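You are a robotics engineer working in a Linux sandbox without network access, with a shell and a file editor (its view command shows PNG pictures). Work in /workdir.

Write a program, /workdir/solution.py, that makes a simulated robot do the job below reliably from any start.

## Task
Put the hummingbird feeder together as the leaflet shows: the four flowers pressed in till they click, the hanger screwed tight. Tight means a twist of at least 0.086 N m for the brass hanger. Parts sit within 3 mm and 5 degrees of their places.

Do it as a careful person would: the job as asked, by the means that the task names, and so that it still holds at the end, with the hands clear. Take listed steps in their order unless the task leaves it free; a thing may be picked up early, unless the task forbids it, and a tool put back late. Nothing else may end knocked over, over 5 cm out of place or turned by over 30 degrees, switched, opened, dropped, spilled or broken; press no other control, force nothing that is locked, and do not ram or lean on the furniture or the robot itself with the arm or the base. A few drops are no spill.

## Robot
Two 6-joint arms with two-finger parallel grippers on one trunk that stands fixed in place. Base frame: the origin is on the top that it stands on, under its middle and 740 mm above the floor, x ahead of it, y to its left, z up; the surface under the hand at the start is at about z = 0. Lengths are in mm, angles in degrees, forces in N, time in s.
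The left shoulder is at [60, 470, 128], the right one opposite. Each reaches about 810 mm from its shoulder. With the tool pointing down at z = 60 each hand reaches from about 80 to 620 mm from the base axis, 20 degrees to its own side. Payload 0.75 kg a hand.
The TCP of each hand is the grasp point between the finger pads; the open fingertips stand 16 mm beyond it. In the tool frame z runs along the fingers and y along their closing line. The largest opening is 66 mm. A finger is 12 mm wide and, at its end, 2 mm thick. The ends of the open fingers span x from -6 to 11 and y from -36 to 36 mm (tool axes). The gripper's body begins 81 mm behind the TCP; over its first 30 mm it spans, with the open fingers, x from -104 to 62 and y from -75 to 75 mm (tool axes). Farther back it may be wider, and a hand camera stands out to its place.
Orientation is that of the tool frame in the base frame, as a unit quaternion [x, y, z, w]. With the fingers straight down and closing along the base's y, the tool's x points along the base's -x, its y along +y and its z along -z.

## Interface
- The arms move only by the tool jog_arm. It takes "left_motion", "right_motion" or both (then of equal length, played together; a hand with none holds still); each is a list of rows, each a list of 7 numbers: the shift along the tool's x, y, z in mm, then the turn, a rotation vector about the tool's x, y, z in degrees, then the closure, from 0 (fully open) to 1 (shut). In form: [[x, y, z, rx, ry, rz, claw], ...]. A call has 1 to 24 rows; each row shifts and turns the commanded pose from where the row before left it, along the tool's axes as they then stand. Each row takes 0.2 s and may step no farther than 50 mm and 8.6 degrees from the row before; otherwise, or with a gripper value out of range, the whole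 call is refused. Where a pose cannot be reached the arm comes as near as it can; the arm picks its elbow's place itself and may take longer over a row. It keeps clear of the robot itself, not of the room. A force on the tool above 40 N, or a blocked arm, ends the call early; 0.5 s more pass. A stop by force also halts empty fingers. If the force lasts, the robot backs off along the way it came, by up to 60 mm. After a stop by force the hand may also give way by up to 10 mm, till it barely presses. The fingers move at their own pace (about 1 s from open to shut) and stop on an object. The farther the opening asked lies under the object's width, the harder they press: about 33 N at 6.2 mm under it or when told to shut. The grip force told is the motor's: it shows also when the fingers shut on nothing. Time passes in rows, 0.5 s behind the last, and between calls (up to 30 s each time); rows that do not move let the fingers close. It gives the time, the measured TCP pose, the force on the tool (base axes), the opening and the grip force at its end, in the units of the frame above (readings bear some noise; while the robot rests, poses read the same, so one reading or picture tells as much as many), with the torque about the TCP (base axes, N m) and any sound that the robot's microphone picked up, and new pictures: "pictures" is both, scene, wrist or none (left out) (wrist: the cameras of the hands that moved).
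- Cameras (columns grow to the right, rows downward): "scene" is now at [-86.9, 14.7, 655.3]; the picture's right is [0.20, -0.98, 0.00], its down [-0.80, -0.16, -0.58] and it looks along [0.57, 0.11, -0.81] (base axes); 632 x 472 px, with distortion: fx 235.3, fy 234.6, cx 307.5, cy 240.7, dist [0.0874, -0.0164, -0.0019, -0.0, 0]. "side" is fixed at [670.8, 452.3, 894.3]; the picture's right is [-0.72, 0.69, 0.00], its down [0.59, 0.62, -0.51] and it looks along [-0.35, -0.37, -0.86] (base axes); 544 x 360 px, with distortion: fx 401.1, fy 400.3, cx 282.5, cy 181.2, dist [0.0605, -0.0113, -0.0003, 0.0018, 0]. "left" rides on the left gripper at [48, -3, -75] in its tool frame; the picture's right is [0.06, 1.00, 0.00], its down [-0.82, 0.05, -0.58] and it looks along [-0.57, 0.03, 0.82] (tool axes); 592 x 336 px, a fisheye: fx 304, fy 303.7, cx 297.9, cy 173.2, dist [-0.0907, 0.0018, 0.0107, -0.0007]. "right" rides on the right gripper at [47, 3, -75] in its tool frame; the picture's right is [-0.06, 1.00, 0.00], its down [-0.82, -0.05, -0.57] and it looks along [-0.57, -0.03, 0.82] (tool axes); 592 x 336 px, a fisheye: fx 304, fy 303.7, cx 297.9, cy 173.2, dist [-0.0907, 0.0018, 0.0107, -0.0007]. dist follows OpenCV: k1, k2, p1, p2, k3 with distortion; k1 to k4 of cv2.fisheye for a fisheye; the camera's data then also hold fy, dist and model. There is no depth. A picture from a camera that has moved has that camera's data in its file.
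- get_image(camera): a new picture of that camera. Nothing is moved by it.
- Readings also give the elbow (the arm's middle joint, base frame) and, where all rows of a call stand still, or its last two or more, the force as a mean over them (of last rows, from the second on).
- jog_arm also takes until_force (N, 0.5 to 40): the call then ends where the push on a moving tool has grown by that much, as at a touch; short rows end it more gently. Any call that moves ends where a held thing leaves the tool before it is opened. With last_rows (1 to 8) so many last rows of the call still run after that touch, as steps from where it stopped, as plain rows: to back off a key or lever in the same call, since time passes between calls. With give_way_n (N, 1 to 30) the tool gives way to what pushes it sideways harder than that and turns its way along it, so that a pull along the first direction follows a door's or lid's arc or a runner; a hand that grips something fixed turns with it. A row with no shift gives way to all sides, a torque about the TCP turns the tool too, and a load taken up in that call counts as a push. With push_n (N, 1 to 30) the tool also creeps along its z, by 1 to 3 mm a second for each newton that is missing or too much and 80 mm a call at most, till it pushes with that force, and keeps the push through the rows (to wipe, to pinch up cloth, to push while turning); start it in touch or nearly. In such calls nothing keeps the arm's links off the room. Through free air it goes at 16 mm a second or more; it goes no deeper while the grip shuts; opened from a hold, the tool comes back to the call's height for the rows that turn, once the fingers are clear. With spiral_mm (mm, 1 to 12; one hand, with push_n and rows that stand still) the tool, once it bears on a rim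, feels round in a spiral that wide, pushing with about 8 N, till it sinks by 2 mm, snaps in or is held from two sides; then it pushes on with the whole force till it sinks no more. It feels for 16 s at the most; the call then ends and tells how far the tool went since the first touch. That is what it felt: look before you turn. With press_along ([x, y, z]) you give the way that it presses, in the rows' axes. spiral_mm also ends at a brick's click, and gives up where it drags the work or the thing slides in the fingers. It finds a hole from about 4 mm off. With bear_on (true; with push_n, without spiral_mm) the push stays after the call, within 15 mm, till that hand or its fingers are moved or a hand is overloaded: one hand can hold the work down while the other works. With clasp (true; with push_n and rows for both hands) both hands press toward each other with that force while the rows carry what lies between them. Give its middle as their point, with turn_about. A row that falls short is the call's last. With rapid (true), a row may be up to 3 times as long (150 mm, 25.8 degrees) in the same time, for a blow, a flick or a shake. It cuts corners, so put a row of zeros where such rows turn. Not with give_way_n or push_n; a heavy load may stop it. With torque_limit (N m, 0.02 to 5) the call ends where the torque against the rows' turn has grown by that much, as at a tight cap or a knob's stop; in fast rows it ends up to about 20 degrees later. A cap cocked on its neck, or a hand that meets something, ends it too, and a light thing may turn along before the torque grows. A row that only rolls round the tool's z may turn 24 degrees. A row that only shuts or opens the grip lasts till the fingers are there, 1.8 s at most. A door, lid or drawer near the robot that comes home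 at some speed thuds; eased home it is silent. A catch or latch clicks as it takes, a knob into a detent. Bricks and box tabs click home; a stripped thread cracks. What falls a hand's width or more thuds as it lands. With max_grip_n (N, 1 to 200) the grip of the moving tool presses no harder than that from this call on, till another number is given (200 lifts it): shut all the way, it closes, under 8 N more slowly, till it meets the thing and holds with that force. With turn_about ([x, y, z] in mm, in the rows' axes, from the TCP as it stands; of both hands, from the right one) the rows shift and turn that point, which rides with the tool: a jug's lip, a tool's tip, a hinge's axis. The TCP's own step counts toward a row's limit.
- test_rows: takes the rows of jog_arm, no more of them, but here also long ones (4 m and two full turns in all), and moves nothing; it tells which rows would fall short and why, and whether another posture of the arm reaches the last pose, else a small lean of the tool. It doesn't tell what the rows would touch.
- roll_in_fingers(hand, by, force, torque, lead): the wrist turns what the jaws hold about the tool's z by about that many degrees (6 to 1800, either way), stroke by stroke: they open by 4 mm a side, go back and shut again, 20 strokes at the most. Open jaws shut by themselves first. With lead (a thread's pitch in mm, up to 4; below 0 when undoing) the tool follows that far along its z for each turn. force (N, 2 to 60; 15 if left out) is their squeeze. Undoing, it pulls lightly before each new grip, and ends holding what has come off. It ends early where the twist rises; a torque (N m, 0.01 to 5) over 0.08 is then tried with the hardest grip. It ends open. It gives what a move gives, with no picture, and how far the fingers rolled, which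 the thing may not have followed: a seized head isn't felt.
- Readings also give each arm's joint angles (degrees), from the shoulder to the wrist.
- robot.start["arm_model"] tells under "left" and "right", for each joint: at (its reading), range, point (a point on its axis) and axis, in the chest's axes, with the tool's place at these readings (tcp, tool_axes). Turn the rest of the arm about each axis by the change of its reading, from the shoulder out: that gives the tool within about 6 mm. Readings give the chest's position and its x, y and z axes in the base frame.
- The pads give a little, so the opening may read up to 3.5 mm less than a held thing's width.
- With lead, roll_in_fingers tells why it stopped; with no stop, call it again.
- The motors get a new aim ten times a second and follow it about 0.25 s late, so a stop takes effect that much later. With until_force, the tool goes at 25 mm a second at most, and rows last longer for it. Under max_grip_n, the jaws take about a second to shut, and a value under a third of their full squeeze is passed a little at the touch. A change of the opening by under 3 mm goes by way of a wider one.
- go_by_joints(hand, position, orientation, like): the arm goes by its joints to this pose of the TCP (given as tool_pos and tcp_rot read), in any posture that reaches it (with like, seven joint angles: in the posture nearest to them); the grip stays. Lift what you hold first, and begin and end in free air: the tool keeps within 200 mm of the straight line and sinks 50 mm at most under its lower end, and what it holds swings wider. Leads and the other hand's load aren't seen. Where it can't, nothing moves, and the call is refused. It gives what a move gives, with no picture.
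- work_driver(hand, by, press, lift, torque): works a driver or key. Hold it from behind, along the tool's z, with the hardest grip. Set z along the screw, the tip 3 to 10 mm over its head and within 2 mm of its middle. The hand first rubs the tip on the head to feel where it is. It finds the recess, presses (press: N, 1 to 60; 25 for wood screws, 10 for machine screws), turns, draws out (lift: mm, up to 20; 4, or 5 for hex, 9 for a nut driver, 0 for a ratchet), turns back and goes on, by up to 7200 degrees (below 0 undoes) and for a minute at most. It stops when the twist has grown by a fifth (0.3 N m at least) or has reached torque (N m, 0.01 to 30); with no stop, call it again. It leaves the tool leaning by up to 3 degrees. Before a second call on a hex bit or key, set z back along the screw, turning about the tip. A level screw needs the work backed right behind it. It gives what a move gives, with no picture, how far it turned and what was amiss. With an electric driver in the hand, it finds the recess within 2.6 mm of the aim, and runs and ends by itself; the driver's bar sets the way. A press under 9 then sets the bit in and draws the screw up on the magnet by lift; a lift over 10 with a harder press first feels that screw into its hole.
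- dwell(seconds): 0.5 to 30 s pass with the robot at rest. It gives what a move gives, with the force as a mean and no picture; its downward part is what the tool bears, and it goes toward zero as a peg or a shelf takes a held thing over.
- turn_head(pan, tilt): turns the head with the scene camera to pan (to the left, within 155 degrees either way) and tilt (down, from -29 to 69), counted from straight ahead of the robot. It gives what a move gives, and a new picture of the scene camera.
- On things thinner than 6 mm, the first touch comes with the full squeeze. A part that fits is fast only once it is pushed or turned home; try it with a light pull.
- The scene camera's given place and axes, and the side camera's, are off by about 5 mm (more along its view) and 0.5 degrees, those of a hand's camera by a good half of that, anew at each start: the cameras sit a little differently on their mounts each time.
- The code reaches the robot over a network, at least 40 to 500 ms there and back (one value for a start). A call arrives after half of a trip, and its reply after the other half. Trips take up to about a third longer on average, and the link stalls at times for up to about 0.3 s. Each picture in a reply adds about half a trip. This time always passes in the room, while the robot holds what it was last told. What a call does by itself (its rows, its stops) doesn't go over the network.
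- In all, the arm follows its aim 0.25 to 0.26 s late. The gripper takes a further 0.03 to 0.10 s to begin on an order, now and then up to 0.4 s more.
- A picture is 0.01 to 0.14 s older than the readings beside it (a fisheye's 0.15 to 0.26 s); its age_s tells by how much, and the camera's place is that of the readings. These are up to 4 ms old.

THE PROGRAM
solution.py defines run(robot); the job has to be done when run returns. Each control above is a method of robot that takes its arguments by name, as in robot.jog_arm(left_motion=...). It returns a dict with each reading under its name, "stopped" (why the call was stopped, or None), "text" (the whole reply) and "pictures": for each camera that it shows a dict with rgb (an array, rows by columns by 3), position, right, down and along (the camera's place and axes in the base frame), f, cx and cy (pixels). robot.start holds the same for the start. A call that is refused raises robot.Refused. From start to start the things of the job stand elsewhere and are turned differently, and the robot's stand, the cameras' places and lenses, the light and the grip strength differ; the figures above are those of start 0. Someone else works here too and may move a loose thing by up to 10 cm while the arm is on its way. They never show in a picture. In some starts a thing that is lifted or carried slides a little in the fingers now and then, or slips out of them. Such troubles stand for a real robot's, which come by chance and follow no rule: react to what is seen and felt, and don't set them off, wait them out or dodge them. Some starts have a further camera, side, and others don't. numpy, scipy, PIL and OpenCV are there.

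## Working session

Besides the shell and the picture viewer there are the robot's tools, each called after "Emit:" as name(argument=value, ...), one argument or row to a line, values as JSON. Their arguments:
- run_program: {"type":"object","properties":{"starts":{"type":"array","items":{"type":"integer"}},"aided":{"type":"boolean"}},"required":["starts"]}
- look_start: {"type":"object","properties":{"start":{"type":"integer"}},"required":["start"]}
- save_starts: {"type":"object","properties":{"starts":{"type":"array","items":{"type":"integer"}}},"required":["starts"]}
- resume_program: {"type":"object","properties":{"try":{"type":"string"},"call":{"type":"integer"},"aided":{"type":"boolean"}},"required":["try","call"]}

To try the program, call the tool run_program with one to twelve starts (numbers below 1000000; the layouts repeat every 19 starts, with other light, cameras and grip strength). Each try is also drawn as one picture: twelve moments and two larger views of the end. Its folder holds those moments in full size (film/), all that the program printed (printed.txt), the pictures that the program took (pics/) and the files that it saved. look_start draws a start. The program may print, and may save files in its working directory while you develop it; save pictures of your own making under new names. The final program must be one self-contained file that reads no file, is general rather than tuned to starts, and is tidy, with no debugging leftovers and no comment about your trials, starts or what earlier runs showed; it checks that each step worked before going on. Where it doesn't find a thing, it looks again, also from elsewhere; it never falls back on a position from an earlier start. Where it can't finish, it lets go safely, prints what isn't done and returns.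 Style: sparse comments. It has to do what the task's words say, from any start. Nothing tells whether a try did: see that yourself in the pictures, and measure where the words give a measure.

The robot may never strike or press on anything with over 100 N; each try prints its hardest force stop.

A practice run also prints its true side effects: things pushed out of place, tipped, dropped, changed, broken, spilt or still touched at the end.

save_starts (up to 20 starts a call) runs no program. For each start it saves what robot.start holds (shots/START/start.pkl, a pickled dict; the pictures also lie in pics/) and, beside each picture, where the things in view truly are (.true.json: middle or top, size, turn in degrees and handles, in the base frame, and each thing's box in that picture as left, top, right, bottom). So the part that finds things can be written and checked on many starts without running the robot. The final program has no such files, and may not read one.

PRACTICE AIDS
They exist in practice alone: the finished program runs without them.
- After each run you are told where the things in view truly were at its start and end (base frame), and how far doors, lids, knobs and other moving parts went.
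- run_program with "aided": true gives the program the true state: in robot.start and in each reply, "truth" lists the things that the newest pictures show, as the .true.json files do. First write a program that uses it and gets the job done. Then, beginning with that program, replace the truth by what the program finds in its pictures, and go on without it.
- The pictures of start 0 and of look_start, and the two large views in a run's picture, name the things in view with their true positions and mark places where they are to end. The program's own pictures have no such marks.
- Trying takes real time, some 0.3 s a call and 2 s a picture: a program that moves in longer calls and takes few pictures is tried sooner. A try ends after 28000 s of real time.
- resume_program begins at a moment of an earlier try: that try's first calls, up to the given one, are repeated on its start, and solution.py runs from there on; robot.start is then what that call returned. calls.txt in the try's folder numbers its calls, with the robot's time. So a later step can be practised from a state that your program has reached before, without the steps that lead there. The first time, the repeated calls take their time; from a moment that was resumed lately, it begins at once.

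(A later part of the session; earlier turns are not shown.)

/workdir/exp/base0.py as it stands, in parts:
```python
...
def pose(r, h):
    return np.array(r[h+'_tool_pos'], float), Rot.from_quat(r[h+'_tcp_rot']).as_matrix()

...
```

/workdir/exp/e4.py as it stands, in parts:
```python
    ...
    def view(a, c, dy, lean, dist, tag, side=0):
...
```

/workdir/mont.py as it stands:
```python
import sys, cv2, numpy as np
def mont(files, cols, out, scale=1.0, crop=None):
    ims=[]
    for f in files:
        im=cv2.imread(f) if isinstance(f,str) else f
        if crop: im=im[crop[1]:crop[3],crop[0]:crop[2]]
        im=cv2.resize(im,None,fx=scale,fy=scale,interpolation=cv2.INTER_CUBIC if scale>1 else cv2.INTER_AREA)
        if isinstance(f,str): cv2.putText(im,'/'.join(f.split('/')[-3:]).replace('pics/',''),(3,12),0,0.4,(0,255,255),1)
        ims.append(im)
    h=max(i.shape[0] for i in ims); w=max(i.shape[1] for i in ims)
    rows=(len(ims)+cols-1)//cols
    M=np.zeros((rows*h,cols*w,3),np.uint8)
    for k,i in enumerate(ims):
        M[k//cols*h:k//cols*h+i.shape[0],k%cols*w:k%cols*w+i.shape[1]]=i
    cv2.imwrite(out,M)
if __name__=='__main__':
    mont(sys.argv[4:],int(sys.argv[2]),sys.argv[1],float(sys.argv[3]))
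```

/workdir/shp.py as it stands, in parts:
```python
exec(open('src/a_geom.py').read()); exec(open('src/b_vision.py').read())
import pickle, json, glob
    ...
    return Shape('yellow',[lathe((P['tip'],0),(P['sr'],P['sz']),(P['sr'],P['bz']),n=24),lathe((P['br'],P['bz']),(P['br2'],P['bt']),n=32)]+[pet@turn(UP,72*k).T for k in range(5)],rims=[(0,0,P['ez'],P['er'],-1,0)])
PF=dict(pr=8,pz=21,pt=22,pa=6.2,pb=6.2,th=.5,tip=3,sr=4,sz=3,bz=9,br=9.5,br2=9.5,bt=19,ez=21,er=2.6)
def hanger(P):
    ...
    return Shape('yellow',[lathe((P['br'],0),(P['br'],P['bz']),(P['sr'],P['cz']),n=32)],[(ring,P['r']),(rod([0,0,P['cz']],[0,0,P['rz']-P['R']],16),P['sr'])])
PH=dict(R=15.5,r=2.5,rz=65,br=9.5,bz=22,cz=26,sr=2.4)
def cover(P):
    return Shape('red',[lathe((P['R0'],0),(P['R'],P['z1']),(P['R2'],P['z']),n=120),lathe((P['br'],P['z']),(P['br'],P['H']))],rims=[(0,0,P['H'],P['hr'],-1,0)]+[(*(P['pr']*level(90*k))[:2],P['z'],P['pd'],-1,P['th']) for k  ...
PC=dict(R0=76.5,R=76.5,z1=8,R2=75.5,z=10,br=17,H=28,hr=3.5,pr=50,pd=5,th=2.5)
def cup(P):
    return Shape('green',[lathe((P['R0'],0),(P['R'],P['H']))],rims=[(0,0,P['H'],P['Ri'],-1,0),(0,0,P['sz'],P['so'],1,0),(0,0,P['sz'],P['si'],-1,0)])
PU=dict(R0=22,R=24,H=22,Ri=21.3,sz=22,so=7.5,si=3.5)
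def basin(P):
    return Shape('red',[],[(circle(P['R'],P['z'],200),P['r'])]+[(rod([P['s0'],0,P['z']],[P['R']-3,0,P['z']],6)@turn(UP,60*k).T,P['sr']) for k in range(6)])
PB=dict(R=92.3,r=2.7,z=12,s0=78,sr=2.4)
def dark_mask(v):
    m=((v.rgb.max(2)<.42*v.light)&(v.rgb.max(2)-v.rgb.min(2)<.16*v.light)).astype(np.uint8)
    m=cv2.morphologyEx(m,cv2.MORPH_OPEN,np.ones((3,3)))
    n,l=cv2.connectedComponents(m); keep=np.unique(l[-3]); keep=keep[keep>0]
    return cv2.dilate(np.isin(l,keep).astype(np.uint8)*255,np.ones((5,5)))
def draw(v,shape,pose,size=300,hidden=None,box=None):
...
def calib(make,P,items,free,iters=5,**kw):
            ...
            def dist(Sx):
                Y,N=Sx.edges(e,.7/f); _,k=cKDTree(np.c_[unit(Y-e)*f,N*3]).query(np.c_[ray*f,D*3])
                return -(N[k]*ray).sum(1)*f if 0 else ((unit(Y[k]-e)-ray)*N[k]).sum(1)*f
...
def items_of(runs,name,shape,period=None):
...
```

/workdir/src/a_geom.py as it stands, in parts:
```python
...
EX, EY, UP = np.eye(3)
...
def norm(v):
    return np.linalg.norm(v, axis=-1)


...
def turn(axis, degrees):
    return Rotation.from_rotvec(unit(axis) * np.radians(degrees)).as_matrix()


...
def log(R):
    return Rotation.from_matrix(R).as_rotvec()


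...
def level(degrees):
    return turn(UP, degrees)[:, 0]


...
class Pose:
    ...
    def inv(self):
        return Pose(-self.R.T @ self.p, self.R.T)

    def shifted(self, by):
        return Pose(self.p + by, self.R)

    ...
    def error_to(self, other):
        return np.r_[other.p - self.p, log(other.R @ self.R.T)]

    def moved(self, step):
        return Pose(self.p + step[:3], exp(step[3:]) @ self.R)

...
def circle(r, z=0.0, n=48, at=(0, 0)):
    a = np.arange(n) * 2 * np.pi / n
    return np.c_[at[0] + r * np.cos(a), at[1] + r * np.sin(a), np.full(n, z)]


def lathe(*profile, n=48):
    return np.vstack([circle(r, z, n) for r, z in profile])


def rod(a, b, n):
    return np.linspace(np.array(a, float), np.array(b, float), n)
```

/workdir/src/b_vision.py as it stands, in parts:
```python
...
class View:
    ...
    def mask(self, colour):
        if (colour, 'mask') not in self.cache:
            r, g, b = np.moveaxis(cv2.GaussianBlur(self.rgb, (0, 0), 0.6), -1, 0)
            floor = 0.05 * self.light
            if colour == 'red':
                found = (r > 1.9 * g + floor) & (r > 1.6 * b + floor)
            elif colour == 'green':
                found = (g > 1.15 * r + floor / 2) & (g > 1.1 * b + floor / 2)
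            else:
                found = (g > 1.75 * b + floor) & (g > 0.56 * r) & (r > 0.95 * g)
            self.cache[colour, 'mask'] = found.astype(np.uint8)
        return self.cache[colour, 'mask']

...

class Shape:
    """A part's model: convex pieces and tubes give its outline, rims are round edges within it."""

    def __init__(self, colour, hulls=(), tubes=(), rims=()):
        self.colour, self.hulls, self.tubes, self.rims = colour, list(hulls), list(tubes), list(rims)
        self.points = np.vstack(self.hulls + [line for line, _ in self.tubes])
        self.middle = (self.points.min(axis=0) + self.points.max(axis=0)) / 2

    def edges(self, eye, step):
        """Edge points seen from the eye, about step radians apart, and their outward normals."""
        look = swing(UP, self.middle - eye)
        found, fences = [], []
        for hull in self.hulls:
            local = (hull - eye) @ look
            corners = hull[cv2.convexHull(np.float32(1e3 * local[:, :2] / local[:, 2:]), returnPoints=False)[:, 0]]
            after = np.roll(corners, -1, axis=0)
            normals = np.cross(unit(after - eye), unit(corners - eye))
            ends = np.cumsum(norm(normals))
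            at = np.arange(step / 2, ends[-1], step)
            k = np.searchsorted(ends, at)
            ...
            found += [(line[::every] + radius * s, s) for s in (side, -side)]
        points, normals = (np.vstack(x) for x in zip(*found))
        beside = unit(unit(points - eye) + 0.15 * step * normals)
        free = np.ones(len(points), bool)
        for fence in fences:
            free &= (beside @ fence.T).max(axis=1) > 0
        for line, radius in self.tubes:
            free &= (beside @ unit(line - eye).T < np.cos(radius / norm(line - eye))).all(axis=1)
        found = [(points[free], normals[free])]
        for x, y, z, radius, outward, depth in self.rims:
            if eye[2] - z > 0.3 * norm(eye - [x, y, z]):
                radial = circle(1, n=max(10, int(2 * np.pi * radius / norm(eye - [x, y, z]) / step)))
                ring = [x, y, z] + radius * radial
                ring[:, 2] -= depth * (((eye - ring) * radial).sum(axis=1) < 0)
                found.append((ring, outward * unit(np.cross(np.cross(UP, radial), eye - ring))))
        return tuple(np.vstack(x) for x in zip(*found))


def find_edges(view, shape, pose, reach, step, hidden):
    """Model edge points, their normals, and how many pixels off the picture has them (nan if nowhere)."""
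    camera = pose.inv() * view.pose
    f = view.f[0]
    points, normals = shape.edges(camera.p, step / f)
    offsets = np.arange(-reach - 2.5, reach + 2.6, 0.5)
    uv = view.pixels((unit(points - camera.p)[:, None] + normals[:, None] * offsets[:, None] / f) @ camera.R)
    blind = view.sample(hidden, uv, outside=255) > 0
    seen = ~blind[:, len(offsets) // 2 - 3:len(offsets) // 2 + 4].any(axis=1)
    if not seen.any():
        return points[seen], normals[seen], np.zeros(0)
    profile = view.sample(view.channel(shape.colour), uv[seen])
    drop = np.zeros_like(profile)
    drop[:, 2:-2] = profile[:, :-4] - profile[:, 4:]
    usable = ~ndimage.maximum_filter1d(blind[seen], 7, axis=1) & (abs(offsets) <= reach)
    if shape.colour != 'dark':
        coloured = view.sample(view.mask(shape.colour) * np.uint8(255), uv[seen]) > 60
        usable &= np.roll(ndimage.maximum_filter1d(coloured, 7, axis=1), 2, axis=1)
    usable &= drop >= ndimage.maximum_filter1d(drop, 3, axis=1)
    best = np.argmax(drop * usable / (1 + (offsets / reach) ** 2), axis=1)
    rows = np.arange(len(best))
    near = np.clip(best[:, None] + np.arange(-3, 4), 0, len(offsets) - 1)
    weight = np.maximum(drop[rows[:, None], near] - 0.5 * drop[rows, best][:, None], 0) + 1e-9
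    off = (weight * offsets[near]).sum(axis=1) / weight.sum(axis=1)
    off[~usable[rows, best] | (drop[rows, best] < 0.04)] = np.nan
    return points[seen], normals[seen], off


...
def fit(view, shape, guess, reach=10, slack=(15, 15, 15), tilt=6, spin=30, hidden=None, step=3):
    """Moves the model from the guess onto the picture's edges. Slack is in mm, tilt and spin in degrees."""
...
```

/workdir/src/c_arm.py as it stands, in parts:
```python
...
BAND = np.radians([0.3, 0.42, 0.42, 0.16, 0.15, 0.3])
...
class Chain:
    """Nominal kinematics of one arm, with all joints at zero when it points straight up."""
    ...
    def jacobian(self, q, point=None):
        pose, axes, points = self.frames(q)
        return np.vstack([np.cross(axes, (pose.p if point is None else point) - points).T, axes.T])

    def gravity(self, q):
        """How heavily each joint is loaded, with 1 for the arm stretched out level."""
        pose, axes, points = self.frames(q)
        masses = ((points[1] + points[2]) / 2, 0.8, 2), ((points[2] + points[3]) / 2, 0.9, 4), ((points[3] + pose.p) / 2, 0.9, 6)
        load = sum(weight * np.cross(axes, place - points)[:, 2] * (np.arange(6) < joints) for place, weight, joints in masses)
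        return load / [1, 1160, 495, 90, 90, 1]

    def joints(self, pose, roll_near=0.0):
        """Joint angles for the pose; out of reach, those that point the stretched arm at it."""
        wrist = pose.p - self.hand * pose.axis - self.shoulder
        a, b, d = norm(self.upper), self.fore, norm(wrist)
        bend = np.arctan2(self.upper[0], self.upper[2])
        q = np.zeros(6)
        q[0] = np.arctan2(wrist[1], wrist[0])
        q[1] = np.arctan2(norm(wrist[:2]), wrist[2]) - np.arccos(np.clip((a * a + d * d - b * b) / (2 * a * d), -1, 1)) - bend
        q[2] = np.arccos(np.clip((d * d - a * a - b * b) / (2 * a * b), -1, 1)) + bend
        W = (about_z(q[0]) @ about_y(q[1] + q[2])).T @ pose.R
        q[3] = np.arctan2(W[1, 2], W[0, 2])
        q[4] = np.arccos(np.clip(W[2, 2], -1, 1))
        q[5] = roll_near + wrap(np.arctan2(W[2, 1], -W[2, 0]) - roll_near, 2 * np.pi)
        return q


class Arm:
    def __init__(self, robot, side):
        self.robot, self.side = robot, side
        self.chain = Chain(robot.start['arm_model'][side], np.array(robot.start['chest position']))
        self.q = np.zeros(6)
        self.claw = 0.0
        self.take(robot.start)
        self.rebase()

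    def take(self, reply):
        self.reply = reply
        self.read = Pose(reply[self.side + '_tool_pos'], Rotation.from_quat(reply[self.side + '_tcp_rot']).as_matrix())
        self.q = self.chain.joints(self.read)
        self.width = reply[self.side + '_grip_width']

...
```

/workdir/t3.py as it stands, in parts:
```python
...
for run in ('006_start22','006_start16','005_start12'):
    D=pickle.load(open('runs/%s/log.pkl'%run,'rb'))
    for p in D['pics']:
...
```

View /workdir/v/a.png

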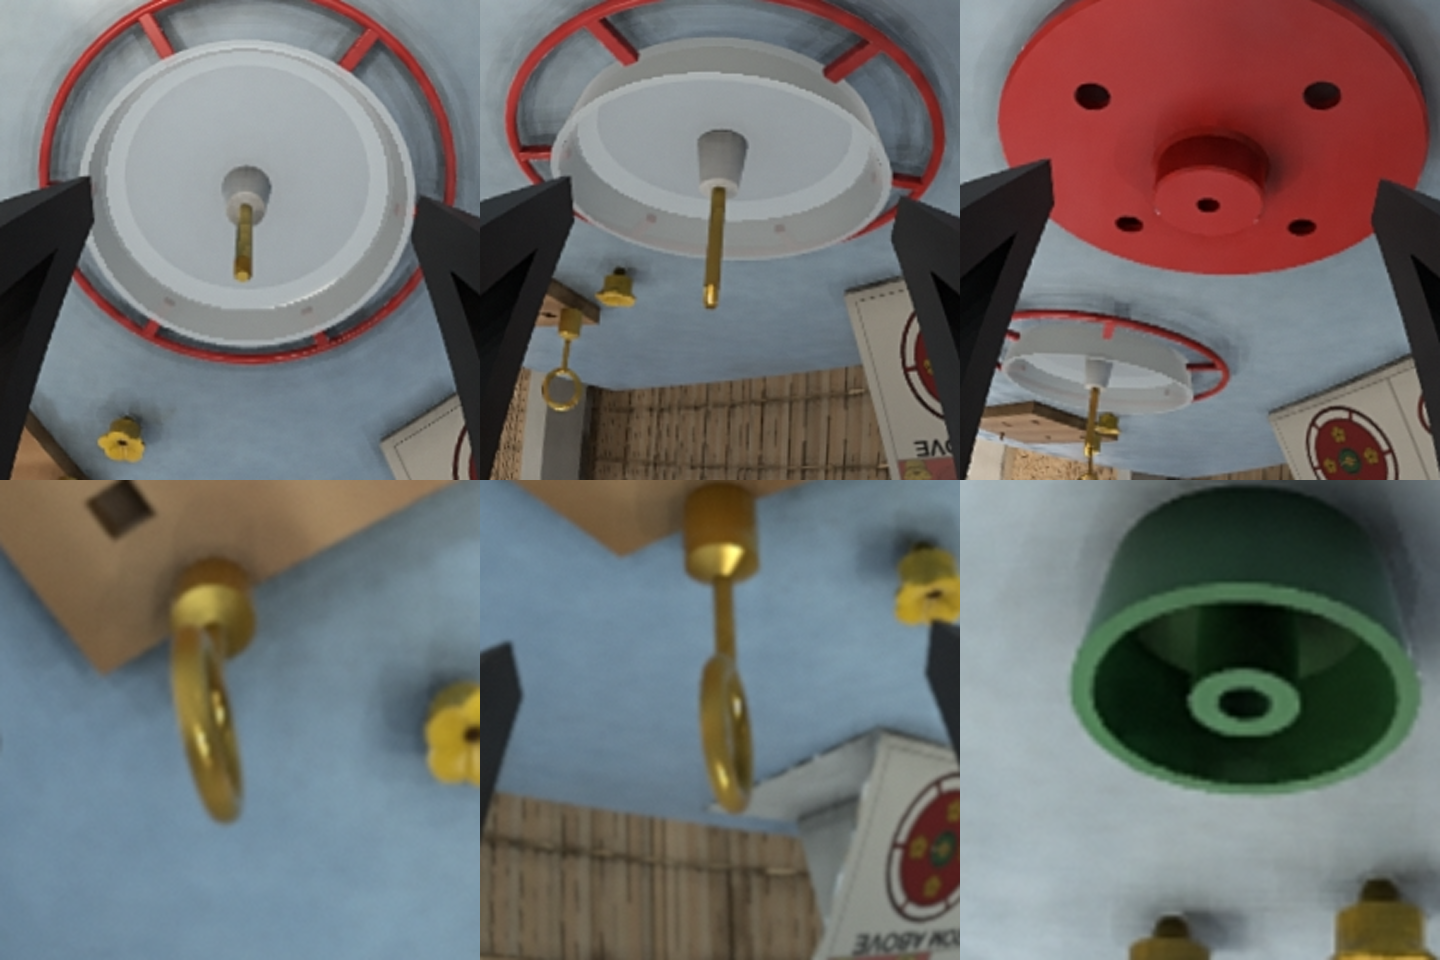

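```bash
cd /workdir; python3 - <<'E'
s=open('src/b_vision.py').read()
a=s.index('class Shape:'); b=s.index('    def edges(self, eye, step):')
s=s[:a]+'''class Shape:
    """A part's model: convex pieces and tubes give its outline, rims are round edges within it.

    A drum (radius, height) hides what lies behind it; an inset is a piece of another colour."""

    def __init__(self, colour, hulls=(), tubes=(), rims=(), drum=None, inset=None):
        self.colour, self.hulls, self.tubes, self.rims = colour, list(hulls), list(tubes), list(rims)
        self.drum, self.inset = drum, inset
        self.points = np.vstack(self.hulls + [line for line, _ in self.tubes] + ([inset.points] if inset else []))
        self.middle = (self.points.min(axis=0) + self.points.max(axis=0)) / 2

'''+s[b:]
s=s.replace('''        found = [(points[free], normals[free])]
''','''        if self.drum:
            sight = eye - points
            top = np.clip((self.drum[1] - points[:, 2]) / np.maximum(sight[:, 2], 1e-6), 0, 1)
            nearest = np.clip(-(points * sight)[:, :2].sum(axis=1) / norm(sight[:, :2]) ** 2, 0, top)
            free &= (norm((points + nearest[:, None] * sight)[:, :2]) > self.drum[0]) | (top == 0)
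        found = [(points[free], normals[free])]
''')
a=s.index('def find_edges'); b=s.index('    camera = pose.inv() * view.pose')
s=s[:a]+'''def find_edges(view, shape, pose, reach, step, hidden):
    """Model edge points, their normals, and how many pixels off the picture has them (nan if nowhere)."""
    found = [match_edges(view, piece, pose, reach, step, hidden) for piece in (shape, shape.inset) if piece]
    return tuple(np.concatenate(x) for x in zip(*found))


def match_edges(view, shape, pose, reach, step, hidden):
'''+s[b:]
s=s.replace("found = (r > 1.9 * g + floor) & (r > 1.6 * b + floor)","found = (r - g > 4 * abs(g - b) - 0.2 * g + floor) & (r > 1.35 * np.maximum(g, b) + floor)")
open('src/b_vision.py','w').write(s)
s=open('shp.py').read()
a=s.index('def cover'); b=s.index('def dark_mask')
s=s[:a]+'''def cover(P):
    return Shape('red',[lathe((P['R0'],0),(P['R'],P['z1']),(P['R2'],P['z']),n=120),lathe((P['br'],P['z']),(P['br'],P['H']))],rims=[(0,0,P['H'],P['hr'],-1,0)]+[(*(P['pr']*level(90*k))[:2],P['z'],P['pd'],-1,P['th']) for k in range(4)])
PC=dict(R0=75.5,R=76.5,z1=9,R2=75,z=11.6,br=17,H=28,hr=3.64,pr=49,pd=5.6,th=.6)
def cup(P):
    return Shape('green',[lathe((P['R0'],0),(P['R'],P['H']))],rims=[(0,0,P['H'],P['Ri'],-1,0),(0,0,P['sz'],P['so'],1,0),(0,0,P['sz'],P['si'],-1,0)])
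PU=dict(R0=20.7,R=24,H=22,Ri=20.94,sz=22,so=7.53,si=3.66)
def basin(P):
    return Shape('red',[],[(circle(P['R'],P['z'],200),P['r'])]+[(rod([P['s0'],0,P['z']],[P['R']-4,0,P['z']],8)@turn(UP,60*k).T,P['sr']) for k in range(6)],drum=(74,32),inset=Shape('yellow',[lathe((P['rr'],P['r0']),(P['rr'],78),n=16)]))
PB=dict(R=92.3,r=2.45,z=12,s0=75,sr=3,rr=3,r0=30)
'''+s[b:]
s=s.replace("PF=dict(pr=8,pz=21,pt=22,pa=6.2,pb=6.2,th=.5,tip=3,sr=4,sz=3,bz=9,br=9.5,br2=9.5,bt=19,ez=21,er=2.6)","PF=dict(pr=7.96,pz=21,pt=17.4,pa=6.2,pb=6.78,th=.69,tip=3,sr=4.56,sz=3,bz=8.3,br=9.6,br2=9.7,bt=19,ez=18.95,er=2.7)")
s=s.replace("PH=dict(R=15.5,r=2.5,rz=65,br=9.5,bz=22,cz=26,sr=2.4)","PH=dict(R=15.6,r=2.4,rz=65,br=9.5,bz=21,cz=26.5,sr=2.2)")
s=s.replace("Y,N=Sx.edges(e,.7/f);","Y,N=(np.vstack(z) for z in zip(*[q.edges(e,.7/f) for q in (Sx,Sx.inset) if q]));")
open('shp.py','w').write(s)
E
cat > t2.py <<'E'
exec(open('shp.py').read())
from mont import mont
RUNS=['runs/006_start16','runs/006_start22','runs/005_start12']
def init(it,S):
    for x in it:
        v=x['v']; best=None
        for dx,dy in itertools.product((-9,0,9),repeat=2):
            F=fit(v,S,x['pose'].shifted([dx,dy,3]),reach=16,tilt=5,spin=10)
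            if best is None or F.count>best.count: best=F
        x['pose']=best.pose
ims=[];out={}
for name,make,P,free in (('cover',cover,PC,['R0','R2','z','z1','hr','pr','pd','th']),('basin',basin,PB,['r','sr','z','rr','r0']),('hanger',hanger,PH,['rz','r','br','bz','cz','sr']),('cup',cup,PU,['R0','Ri','sz','so','si'])):
    it=items_of(RUNS,name,make(P)); it=[x for x in it if name in x['p']['tag']]
    init(it,make(P))
    print(name,len(it))
    P=calib(make,P,it,free,iters=8)
    S=make(P); out[name]=[(x['run'],x['p']['h'],x['p']['r'],x['p']['play'],(x['v'].pose.inv()*x['pose']).__dict__,x['v'].pose.__dict__,x['true'].__dict__,x['fit'].share) for x in it]
    print([round(float(x['fit'].share),2) for x in it])
    ims+=[draw(x['v'],S,x['pose'],320) for x in (it*2)[1:20:4]]
pickle.dump(out,open('obs.pkl','wb'))
mont(ims,5,'v/a.png')
E
python3 t2.py | grep -v '^[1-5] '
```

```text
cover 20
0 20 [0.96 0.13] {'R0': 75.43, 'R2': 74.99, 'z': 11.57, 'z1': 9.19, 'hr': 3.65, 'pr': 49.01, 'pd': 5.56, 'th': 0.29}
6 20 [0.96 0.12] {'R0': 74.82, 'R2': 74.46, 'z': 11.61, 'z1': 9.3, 'hr': 3.66, 'pr': 48.97, 'pd': 5.55, 'th': 0.14}
7 20 [0.97 0.12] {'R0': 74.64, 'R2': 74.37, 'z': 11.62, 'z1': 9.27, 'hr': 3.65, 'pr': 48.96, 'pd': 5.56, 'th': 0.16}
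sigma {'R0': 0.08, 'R2': 0.11, 'z': 0.11, 'z1': 0.1, 'hr': 0.03, 'pr': 0.03, 'pd': 0.02, 'th': 0.12}
[0.99, 0.98, 1.0, 0.98, 0.7, 0.99, 1.0, 0.98, 0.96, 0.98, 1.0, 1.0, 1.0, 0.91, 0.9, 1.0, 1.0, 0.99, 0.98, 1.0]
basin 43
0 43 [0.93 0.12] {'r': 2.45, 'sr': 3.04, 'z': 12.94, 'rr': 2.75, 'r0': 30.36}
6 43 [0.95 0.11] {'r': 2.46, 'sr': 3.07, 'z': 13.39, 'rr': 2.66, 'r0': 28.83}
7 43 [0.95 0.11] {'r': 2.46, 'sr': 3.07, 'z': 13.39, 'rr': 2.66, 'r0': 28.85}
sigma {'r': 0.01, 'sr': 0.02, 'z': 0.11, 'rr': 0.02, 'r0': 0.18}Traceback (most recent call last):
  File "/workdir/t2.py", line 17, in <module>
    S=make(P); out[name]=[(x['run'],x['p']['h'],x['p']['r'],x['p']['play'],(x['v'].pose.inv()*x['pose']).__dict__,x['v'].pose.__dict__,x['true'].__dict__,x['fit'].share) for x in it]
                                                            ~~~~~~^^^^^^^^
KeyError: 'play'
```

View /workdir/v/a.png

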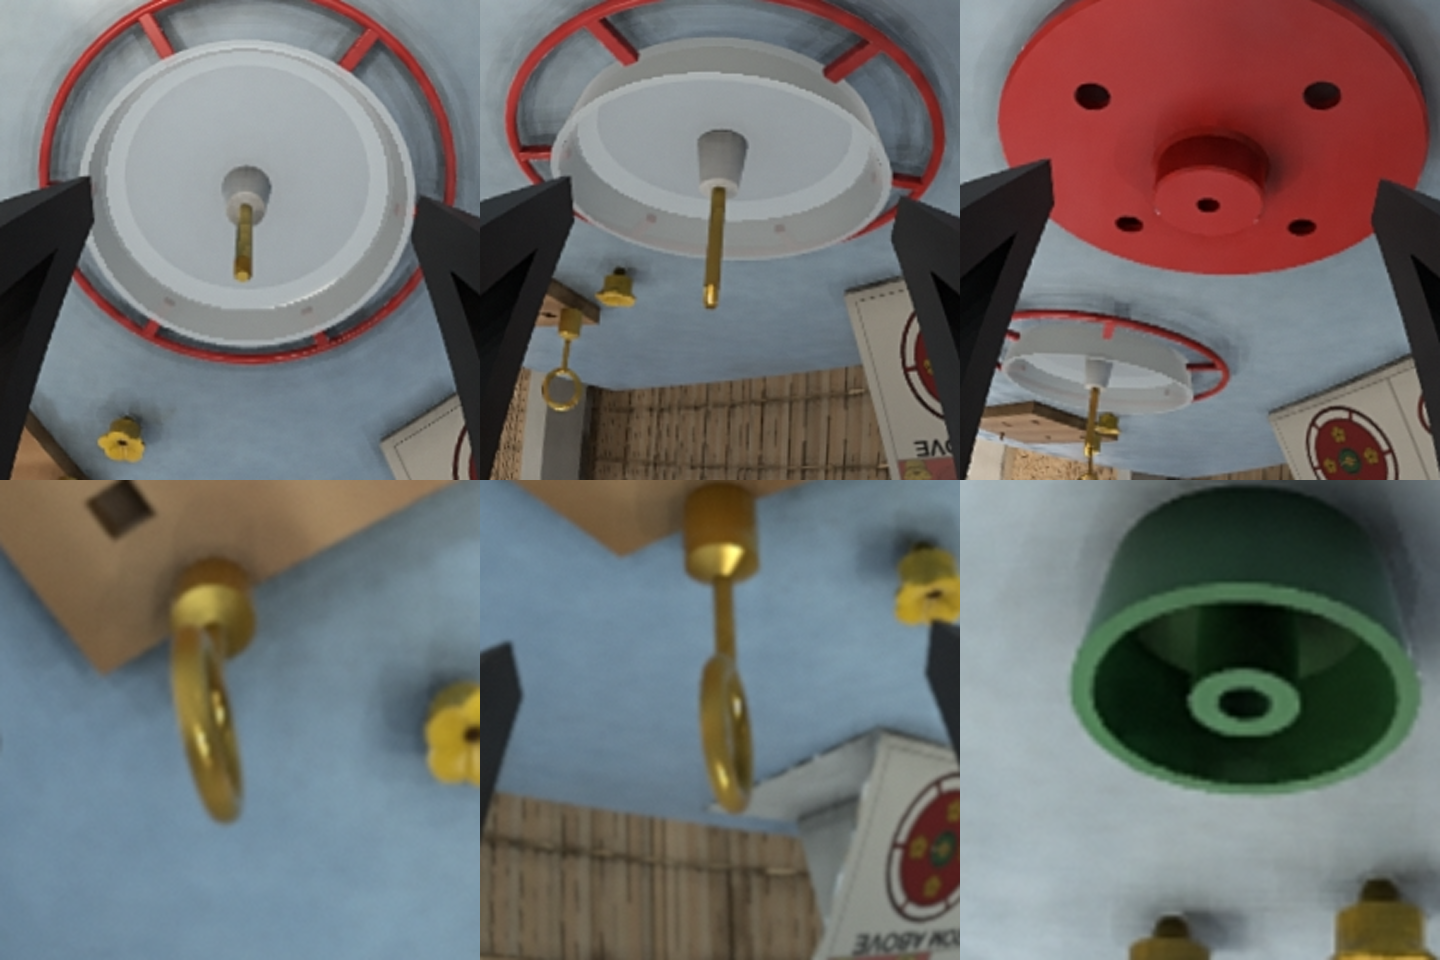

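```bash
cd /workdir; sed -i "s/x\['p'\]\['play'\]/x['p'].get('play')/" t2.py; python3 t2.py | grep -v '^[0-6] '
cat > t5.py <<'E'
exec(open('shp.py').read()); exec(open('src/c_arm.py').read())
from scipy.optimize import least_squares
O=pickle.load(open('obs.pkl','rb'))
st=pickle.load(open('shots/0/start.pkl','rb'))
CH={h:Chain(st['arm_model'][h],np.array(st['chest position'])) for h in ('left','right')}
rows=[]
for name in ('cover','basin'):
    for run,h,r,play,rel,cam,true,share in O[name]:
        if share<.85: continue
        T=Pose(r[h+'_tool_pos'],Rotation.from_quat(r[h+'_tcp_rot']).as_matrix())
        q=CH[h].joints(T); rows.append(dict(name=name,run=run,h=h,q=q,g=CH[h].gravity(q),mount=T.inv()*Pose(**cam),rel=Pose(**rel),true=Pose(**true),play=play[h]/BAND if play else np.zeros(6)))
keys=sorted({(x['run'],x['h']) for x in rows}); print([(k,sum((x['run'],x['h'])==k for x in rows)) for k in keys])
def model(v,x,use):
    k=keys.index((x['run'],x['h'])); off=v[k*12:k*12+6]; m=v[k*12+6:k*12+12]; sh=v[len(keys)*12:]
    dq=off+use[0]*sh[:6]*x['g']+use[1]*sh[6:12]*np.tanh(x['g']*8)+use[2]*sh[12:18]*x['play']
    rel=Pose(x['rel'].p*(1+.01*sh[18+(x['name']=='basin')]),x['rel'].R)
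    P=CH[x['h']].pose(x['q']+np.radians(dq))*x['mount'].moved(np.r_[m[:3],np.radians(m[3:])])*rel
    return x['true'].error_to(P)*[1,1,1,57.3,57.3,57.3]
n=len(keys)*12+20
sig=np.r_[np.tile([2]*6+[2.5]*3+[.3]*3,len(keys)),[3]*18,2,2]
for use in ((0,0,0),(1,0,0),(1,1,0),(1,0,1),(1,1,1)):
    f=lambda v: np.r_[np.concatenate([model(v,x,use)/[.6,.6,.6,.3,.3,.5] for x in rows]),v/sig]
    r=least_squares(f,np.zeros(n),loss='soft_l1',max_nfev=12)
    E=np.array([model(r.x,x,use) for x in rows]); print(use,round(r.cost),'rms',np.sqrt((E**2).mean(0)),'shared',r.x[-20:])
    if use in((1,0,0),(1,1,1)):
        for k,key in enumerate(keys): print('  ',key,r.x[k*12:k*12+12])
print('raw rms',np.sqrt((np.array([model(np.zeros(n),x,use) for x in rows])**2).mean(0)))
E
time python3 t5.py
```

```text
cover 20
7 20 [0.97 0.12] {'R0': 74.64, 'R2': 74.37, 'z': 11.62, 'z1': 9.27, 'hr': 3.65, 'pr': 48.96, 'pd': 5.56, 'th': 0.16}
sigma {'R0': 0.08, 'R2': 0.11, 'z': 0.11, 'z1': 0.1, 'hr': 0.03, 'pr': 0.03, 'pd': 0.02, 'th': 0.12}
[0.99, 0.98, 1.0, 0.98, 0.7, 0.99, 1.0, 0.98, 0.96, 0.98, 1.0, 1.0, 1.0, 0.91, 0.9, 1.0, 1.0, 0.99, 0.98, 1.0]
basin 43
7 43 [0.95 0.11] {'r': 2.46, 'sr': 3.07, 'z': 13.39, 'rr': 2.66, 'r0': 28.85}
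sigma {'r': 0.01, 'sr': 0.02, 'z': 0.11, 'rr': 0.02, 'r0': 0.18}
[0.93, 0.93, 0.95, 0.97, 0.97, 0.95, 0.94, 0.96, 0.96, 0.98, 0.98, 0.93, 0.94, 0.95, 0.99, 0.99, 1.0, 0.91, 0.95, 0.92, 0.98, 0.93, 0.94, 0.96, 1.0, 0.97, 0.98, 0.93, 0.96, 0.94, 0.95, 0.91, 0.96, 0.91, 0.91, 0.92, 0.91, 0.94, 0.91, 0.95, 0.95, 0.97, 0.97]
hanger 6
7 6 [0.74 0.14] {'rz': 68.83, 'r': 2.36, 'br': 9.54, 'bz': 21.36, 'cz': 27.13, 'sr': 2.18}
sigma {'rz': 0.61, 'r': 0.02, 'br': 0.08, 'bz': 0.36, 'cz': 0.9, 'sr': 0.06}
[0.74, 0.68, 0.88, 0.72, 0.63, 0.76]
cup 11
7 11 [0.68 0.12] {'R0': 20.6, 'Ri': 20.94, 'sz': 22.0, 'so': 7.53, 'si': 3.66}
sigma {'R0': 0.11, 'Ri': 0.03, 'sz': 0.06, 'so': 0.02, 'si': 0.03}
[0.79, 0.72, 0.78, 0.69, 0.6, 0.66, 0.67, 0.6, 0.65, 0.73, 0.62]
[(('runs/005_start12', 'left'), 9), (('runs/006_start16', 'left'), 20), (('runs/006_start16', 'right'), 10), (('runs/006_start22', 'left'), 20), (('runs/006_start22', 'right'), 3)]
(0, 0, 0) 160 rms [0.7  0.87 0.55 0.36 0.26 0.48] shared [ 0.    0.   -0.    0.    0.   -0.    0.    0.   -0.   -0.   -0.    0.   -0.    0.   -0.   -0.    0.    0.   -2.02 -0.54]
(1, 0, 0) 127 rms [0.62 0.75 0.53 0.28 0.2  0.39] shared [ 0.    0.18  0.52 -0.51 -0.19 -0.    0.    0.   -0.   -0.    0.   -0.    0.    0.    0.   -0.    0.    0.   -2.04 -0.34]
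   ('runs/005_start12', 'left') [-0.21 -0.7   0.95 -2.33 -2.13  1.08 -0.38 -0.3   0.16 -0.08 -0.01  0.45]
   ('runs/006_start16', 'left') [-1.4   0.21  0.18  3.01 -0.04 -1.47 -0.81  0.42 -1.1  -0.11 -0.   -0.8 ]
   ('runs/006_start16', 'right') [ 1.63  0.62 -0.56 -5.13  0.17  1.88 -0.74 -0.   -0.54 -0.08 -0.04  0.83]
   ('runs/006_start22', 'left') [ 0.32 -0.05  0.42 -1.14 -0.05 -1.26 -1.71 -1.7  -0.59  0.1   0.01  0.12]
   ('runs/006_start22', 'right') [-0.27 -0.09  0.48  0.48  0.48 -1.35  0.48 -0.09 -0.2  -0.22  0.1  -0.48]
(1, 1, 0) 167 rms [0.72 0.86 0.56 0.38 0.24 0.51] shared [ 0.    0.02  0.71 -0.69 -0.3   0.   -0.    0.13 -0.27 -0.01 -0.04  0.   -0.    0.   -0.   -0.    0.   -0.   -1.51  0.11]
(1, 0, 1) 235 rms [1.05 0.95 1.03 0.55 0.41 0.61] shared [ 0.    0.16  0.37 -0.85 -0.32 -0.    0.    0.   -0.    0.    0.   -0.    0.05  0.03 -0.03 -0.01 -0.05 -0.2  -1.42  0.34]
(1, 1, 1) 102 rms [0.43 0.71 0.46 0.24 0.21 0.32] shared [ 0.    0.3   0.93 -0.53 -0.2  -0.   -0.   -0.26 -0.58  0.2   0.05  0.    0.02 -0.01 -0.05 -0.11 -0.04 -0.14 -2.61 -0.72]
   ('runs/005_start12', 'left') [-0.22 -0.78  0.82 -2.31 -2.33  1.38 -1.39 -0.85 -0.38 -0.16  0.08  0.03]
   ('runs/006_start16', 'left') [-1.4   0.1   0.    3.05 -0.16 -2.67 -1.33  1.6  -1.25 -0.07  0.06  0.37]
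   ('runs/006_start16', 'right') [ 1.6   0.52 -0.68 -5.11  0.03  3.32 -1.57 -1.19 -1.13 -0.1   0.06 -0.66]
   ('runs/006_start22', 'left') [ 0.32 -0.22  0.18 -1.11 -0.08 -1.18 -2.31 -2.05 -0.    0.04  0.07 -0.01]
   ('runs/006_start22', 'right') [-0.32 -0.04 -0.05  0.59  0.64 -2.56  1.18 -0.87  0.21 -0.41 -0.02  0.05]
raw rms [8.14 6.3  5.5  1.77 2.36 1.41]
real	0m26.951s
user	0m32.404s
sys	0m0.072s
```

```bash
cd /workdir; sed -i "s/^PH=.*/PH=dict(R=14.75,r=2.25,rz=65,br=9,bz=20.2,cz=25.6,sr=2.06)/; s/^PC=.*/PC=dict(R0=74.3,R=75,z1=8,R2=73.5,z=11.4,br=16.7,H=27.5,hr=3.58,pr=48,pd=5.45,th=.15)/; s/^PB=.*/PB=dict(R=92,r=2.45,z=13.4,s0=75,sr=3.05,rr=2.66,r0=29)/" shp.py
sed -i "s/\['R0','R2','z','z1','hr','pr','pd','th'\]/['R0','R2','z','z1','hr','pr','pd','br']/" t2.py; python3 t2.py | grep '^7 '
cat > t5.py <<'E'
exec(open('shp.py').read()); exec(open('src/c_arm.py').read())
O=pickle.load(open('obs.pkl','rb'))
st=pickle.load(open('shots/0/start.pkl','rb'))
CH={h:Chain(st['arm_model'][h],np.array(st['chest position'])) for h in ('left','right')}
rows=[]; names=['cover','basin','cup','hanger']
for name in names:
    for run,h,r,play,rel,cam,true,share in O[name]:
        if share<(.85 if name in names[:2] else .6): continue
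        T=Pose(r[h+'_tool_pos'],Rotation.from_quat(r[h+'_tcp_rot']).as_matrix())
        q=CH[h].joints(T); rows.append(dict(name=name,run=run,h=h,q=q,g=CH[h].gravity(q),mount=T.inv()*Pose(**cam),rel=Pose(**rel),true=Pose(**true),play=play[h]/BAND if play else np.zeros(6)))
keys=sorted({(x['run'],x['h']) for x in rows}); objs=sorted({(x['run'][-2:],x['name']) for x in rows}); K=len(keys)*12
def model(v,x,use):
    k=keys.index((x['run'],x['h'])); off=v[k*12:k*12+6]; m=v[k*12+6:k*12+12]; sh=v[K:K+26]; o=v[K+26:].reshape(-1,3)[objs.index((x['run'][-2:],x['name']))]
    dq=off+use[0]*sh[:6]*x['g']+use[1]*sh[6:12]*np.tanh(x['g']*8)+use[2]*sh[12:18]*x['play']; j=names.index(x['name'])
    rel=Pose(x['rel'].p*(1+.01*sh[18+j]),x['rel'].R)
    P=CH[x['h']].pose(x['q']+np.radians(dq))*x['mount'].moved(np.r_[m[:3],np.radians(m[3:])])*rel
    e=x['true'].error_to(P)*[1,1,1,57.3,57.3,57.3]-[o[0],o[1],sh[22+j],0,0,o[2]]
    if j==2: e[5]=0
    return e
sig=np.r_[np.tile([2]*6+[2.5]*3+[.3]*3,len(keys)),[3]*18,[4]*4,[1]*4,[.3,.3,.3]*len(objs)]
for use in ((0,0,0),(1,0,0),(1,1,0),(1,0,1)):
    f=lambda v: np.r_[np.concatenate([model(v,x,use)/([.4,.4,.4,.2,.2,.3] if x['name'] in names[:2] else [.7,.7,.7,1,1,2]) for x in rows]),v/sig]
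    v=np.zeros(len(sig))
    for it in range(5):
        r=f(v); J=np.array([(f(v+1e-3*e)-r)/1e-3 for e in np.eye(len(v))]).T if it<3 else J
        w=1/(1+(r/(3 if it>1 else 30))**2); w[-len(v):]=1
        v=v-np.linalg.solve(J.T@(J*w[:,None]),J.T@(w*r))
    E=np.array([model(v,x,use) for x in rows if x['name'] in names[:2]]); print(use,round((f(v)**2).sum()),'rms',np.sqrt((E**2).mean(0)),'\n  flex',v[K:K+6],'lash',v[K+6:K+12],'play',v[K+12:K+18],'scale',v[K+18:K+22],'dz',v[K+22:K+26])
    if use==(1,0,0):
        for k,key in enumerate(keys): print('  ',key,v[k*12:k*12+12])
# sag
X=[];Y=[]
for run in ('006_start16','006_start22'):
    D=pickle.load(open('runs/%s/log.pkl'%run,'rb'))
    for l in D['log']:
        for h in ('left','right'):
            if h+'_motion' in l['args'] and 'out of reach' not in l['r']['text']:
                r=l['r']; q=CH[h].joints(Pose(r[h+'_tool_pos'],Rotation.from_quat(r[h+'_tcp_rot']).as_matrix()))
                X.append((CH[h].gravity(q),l['play'][h]/BAND)); Y.append(np.degrees(l['aim'][h]-q))
    X_,Y_=np.array(X),np.array(Y); X=[];Y=[]
    for j in range(6):
        A=np.c_[X_[:,0,j],X_[:,1,j],np.ones(len(X_))]; c=np.linalg.lstsq(A,Y_[:,j],rcond=None)[0]; print(run,j,c,np.std(Y_[:,j]-A@c).round(2),X_[:,0,j].min().round(2),X_[:,0,j].max().round(2))
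E
time python3 t5.py
```

```text
7 20 [0.96 0.12] {'R0': 73.99, 'R2': 73.01, 'z': 11.44, 'z1': 9.23, 'hr': 3.59, 'pr': 48.02, 'pd': 5.45, 'br': 16.7}
7 43 [0.95 0.11] {'r': 2.45, 'sr': 3.06, 'z': 13.61, 'rr': 2.65, 'r0': 29.01}
7 6 [0.74 0.13] {'rz': 65.11, 'r': 2.23, 'br': 9.02, 'bz': 20.27, 'cz': 25.68, 'sr': 2.06}
7 11 [0.68 0.12] {'R0': 20.6, 'Ri': 20.94, 'sz': 22.0, 'so': 7.53, 'si': 3.66}
(0, 0, 0) 610 rms [0.53 0.66 0.52 0.2  0.2  0.19] 
  flex [0. 0. 0. 0. 0. 0.] lash [0. 0. 0. 0. 0. 0.] play [0. 0. 0. 0. 0. 0.] scale [-0.73 -0.43 -0.86  0.64] dz [ 0.5  -0.88  0.17  0.74]
(1, 0, 0) 568 rms [0.53 0.64 0.46 0.19 0.19 0.18] 
  flex [ 0.    0.27 -0.   -0.24 -0.07  0.  ] lash [0. 0. 0. 0. 0. 0.] play [0. 0. 0. 0. 0. 0.] scale [-0.73 -0.36 -0.97  0.54] dz [-0.25 -1.47 -0.32  0.31]
   ('runs/005_start12', 'left') [-0.18 -0.59  0.77 -2.33 -2.43  1.92 -1.28 -0.44  0.57 -0.14  0.07  0.04]
   ('runs/006_start16', 'left') [-1.46  0.58 -0.35  3.05 -0.07 -1.94 -1.2   1.56 -1.13 -0.02  0.01 -0.06]
   ('runs/006_start16', 'right') [ 1.63  0.88 -0.85 -5.13 -0.02  3.24 -1.52 -0.09 -1.25 -0.05  0.01  0.07]
   ('runs/006_start22', 'left') [ 0.31  0.1   0.09 -1.14 -0.19 -1.06 -2.41 -1.96 -0.03  0.06  0.06  0.01]
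   ('runs/006_start22', 'right') [-0.41  0.27 -0.22  0.71  0.49 -2.18  1.72  0.4   0.26 -0.25 -0.03 -0.05]
(1, 1, 0) 560 rms [0.52 0.63 0.46 0.19 0.19 0.18] 
  flex [ 0.    0.31 -0.13 -0.65 -0.12  0.  ] lash [ 0.   -0.49  0.19  0.12  0.03  0.  ] play [0. 0. 0. 0. 0. 0.] scale [-0.7  -0.29 -0.92  0.61] dz [-0.22 -1.58 -0.27  0.27]
(1, 0, 1) 506 rms [0.46 0.62 0.43 0.18 0.19 0.15] 
  flex [ 0.    0.2   0.3  -0.   -0.17  0.  ] lash [0. 0. 0. 0. 0. 0.] play [ 0.01 -0.01 -0.03 -0.08 -0.02 -0.13] scale [-0.76 -0.34 -0.97  0.57] dz [-0.06 -1.31 -0.26  0.38]
006_start16 0 [ 0.    0.15 -0.14] 0.36 0.0 0.0
006_start16 1 [1.31 0.47 0.55] 0.3 -0.85 -0.06
006_start16 2 [-0.76  0.47 -0.68] 0.42 -0.83 -0.58
006_start16 3 [-1.27  0.15  0.13] 0.48 -0.36 0.38
006_start16 4 [0.28 0.16 0.06] 0.32 -0.58 0.36
006_start16 5 [-0.    0.3  -0.18] 0.41 -0.0 0.0
006_start22 0 [ 0.    0.14 -0.15] 0.28 0.0 0.0
006_start22 1 [0.95 0.53 0.62] 0.94 -0.87 -0.26
006_start22 2 [-0.35  0.66 -0.72] 1.67 -0.87 -0.64
006_start22 3 [-0.43  0.09  0.11] 0.44 -0.36 0.39
006_start22 4 [0.33 0.21 0.3 ] 0.93 -0.58 0.33
006_start22 5 [ 0.    0.28 -0.03] 0.32 -0.0 0.0
real	0m9.671s
user	0m11.087s
sys	0m0.052s
```

```bash
cd /workdir; cat > t6.py <<'E'
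exec(open('shp.py').read()); exec(open('src/c_arm.py').read())
st=pickle.load(open('shots/0/start.pkl','rb'))
CH={h:Chain(st['arm_model'][h],np.array(st['chest position'])) for h in ('left','right')}
for run in ('006_start16','006_start22'):
    D=pickle.load(open('runs/%s/log.pkl'%run,'rb')); X=[];Y=[];Z=[];bad=set()
    for l in D['log']:
        for h in ('left','right'):
            if h+'_motion' in l['args']:
                r=l['r']
                if 'out of reach' in r['text']: bad.add(h)
                q=CH[h].joints(Pose(r[h+'_tool_pos'],Rotation.from_quat(r[h+'_tcp_rot']).as_matrix()))
                tau=CH[h].jacobian(q).T@np.r_[np.array(r[h+'_wrist_force'])/1000,r[h+'_torque']]
                if h not in bad: X.append(CH[h].gravity(q)); Y.append(np.degrees(l['aim'][h]-q)); Z.append(tau)
    X,Y,Z=map(np.array,(X,Y,Z)); print(run,len(X))
    for j in range(6):
        A=np.c_[X[:,j],Z[:,j],np.ones(len(X))]; c=np.linalg.lstsq(A,Y[:,j],rcond=None)[0]; print(j,'sag,deg/Nm,const',c,'res',np.std(Y[:,j]-A@c).round(3),'tau',np.percentile(Z[:,j],[5,25,75,95]),'K',round(57.3/-c[1]))
print(D['log'][5]['r']['text'])
E
python3 t6.py
```

```text
006_start16 111
0 sag,deg/Nm,const [ 0.   -0.22 -0.12] res 0.381 tau [-0.5  -0.19  0.14  0.43] K 256
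1 sag,deg/Nm,const [1.45 0.21 0.7 ] res 0.521 tau [-0.53 -0.19  0.5   1.32] K -269
2 sag,deg/Nm,const [ 1.1  -0.23  0.72] res 0.467 tau [-2.29 -1.1   1.52  2.89] K 254
3 sag,deg/Nm,const [-0.73 -0.06  0.14] res 0.496 tau [-0.23 -0.08  0.09  0.26] K 919
4 sag,deg/Nm,const [0.61 0.02 0.08] res 0.356 tau [-1.6  -0.46  0.78  2.05] K -3633
5 sag,deg/Nm,const [-0.   -4.12 -0.24] res 0.447 tau [-0.09 -0.05  0.04  0.09] K 14
006_start22 94
0 sag,deg/Nm,const [ 0.   -0.38 -0.11] res 0.293 tau [-0.57 -0.22  0.15  0.38] K 149
1 sag,deg/Nm,const [0.41 0.15 0.11] res 0.649 tau [-0.7  -0.13  0.46  0.94] K -393
2 sag,deg/Nm,const [-1.51 -0.25 -1.27] res 0.756 tau [-2.12 -1.34  1.53  2.45] K 233
3 sag,deg/Nm,const [-0.13 -0.27  0.1 ] res 0.43 tau [-0.22 -0.09  0.11  0.25] K 213
4 sag,deg/Nm,const [0.61 0.07 0.15] res 0.459 tau [-1.43 -0.74  0.89  1.67] K -767
5 sag,deg/Nm,const [ 0.   -3.52 -0.04] res 0.383 tau [-0.1  -0.03  0.06  0.09] K 16
clock: 13.7
left_tool_pos: [336.5, 130.9, 119.2]
left_tcp_rot: [0.137, 0.976, -0.02, 0.169]
left_wrist_force: [4.4, -5.9, 0.7]
left_torque: [0.03, 0.08, 0.1]
left_grip_width: 66.0
left_gripper_force: 0.0
left_joint angles: [56.7, 8.9, 0.0, 102.1, -15.8, 55.2, 48.2]
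left_elbow: [117.7, 381.6, 416.5]
right_tool_pos: [279.1, -331.9, 248.6]
right_tcp_rot: [-0.259, 0.966, 0.005, 0.002]
right_wrist_force: [1.6, 1.5, 0.7]
right_torque: [0.03, 0.01, -0.05]
right_grip_width: 65.8
right_gripper_force: 0.1
right_joint angles: [31.8, -19.1, 0.0, 105.8, 0.5, 92.9, 1.7]
right_elbow: [24.5, -491.2, 431.2]
left joints allow a turn about the tool's z of: [220.0, -120.0]
chest position: [0.0, 0.1, 128.0]
chest axes: [[1.0, 0.0, 0.0], [0.0, 1.0, 0.0], [0.0, 0.0, 1.0]]
head pan, tilt: [3.1, 57.6]
```

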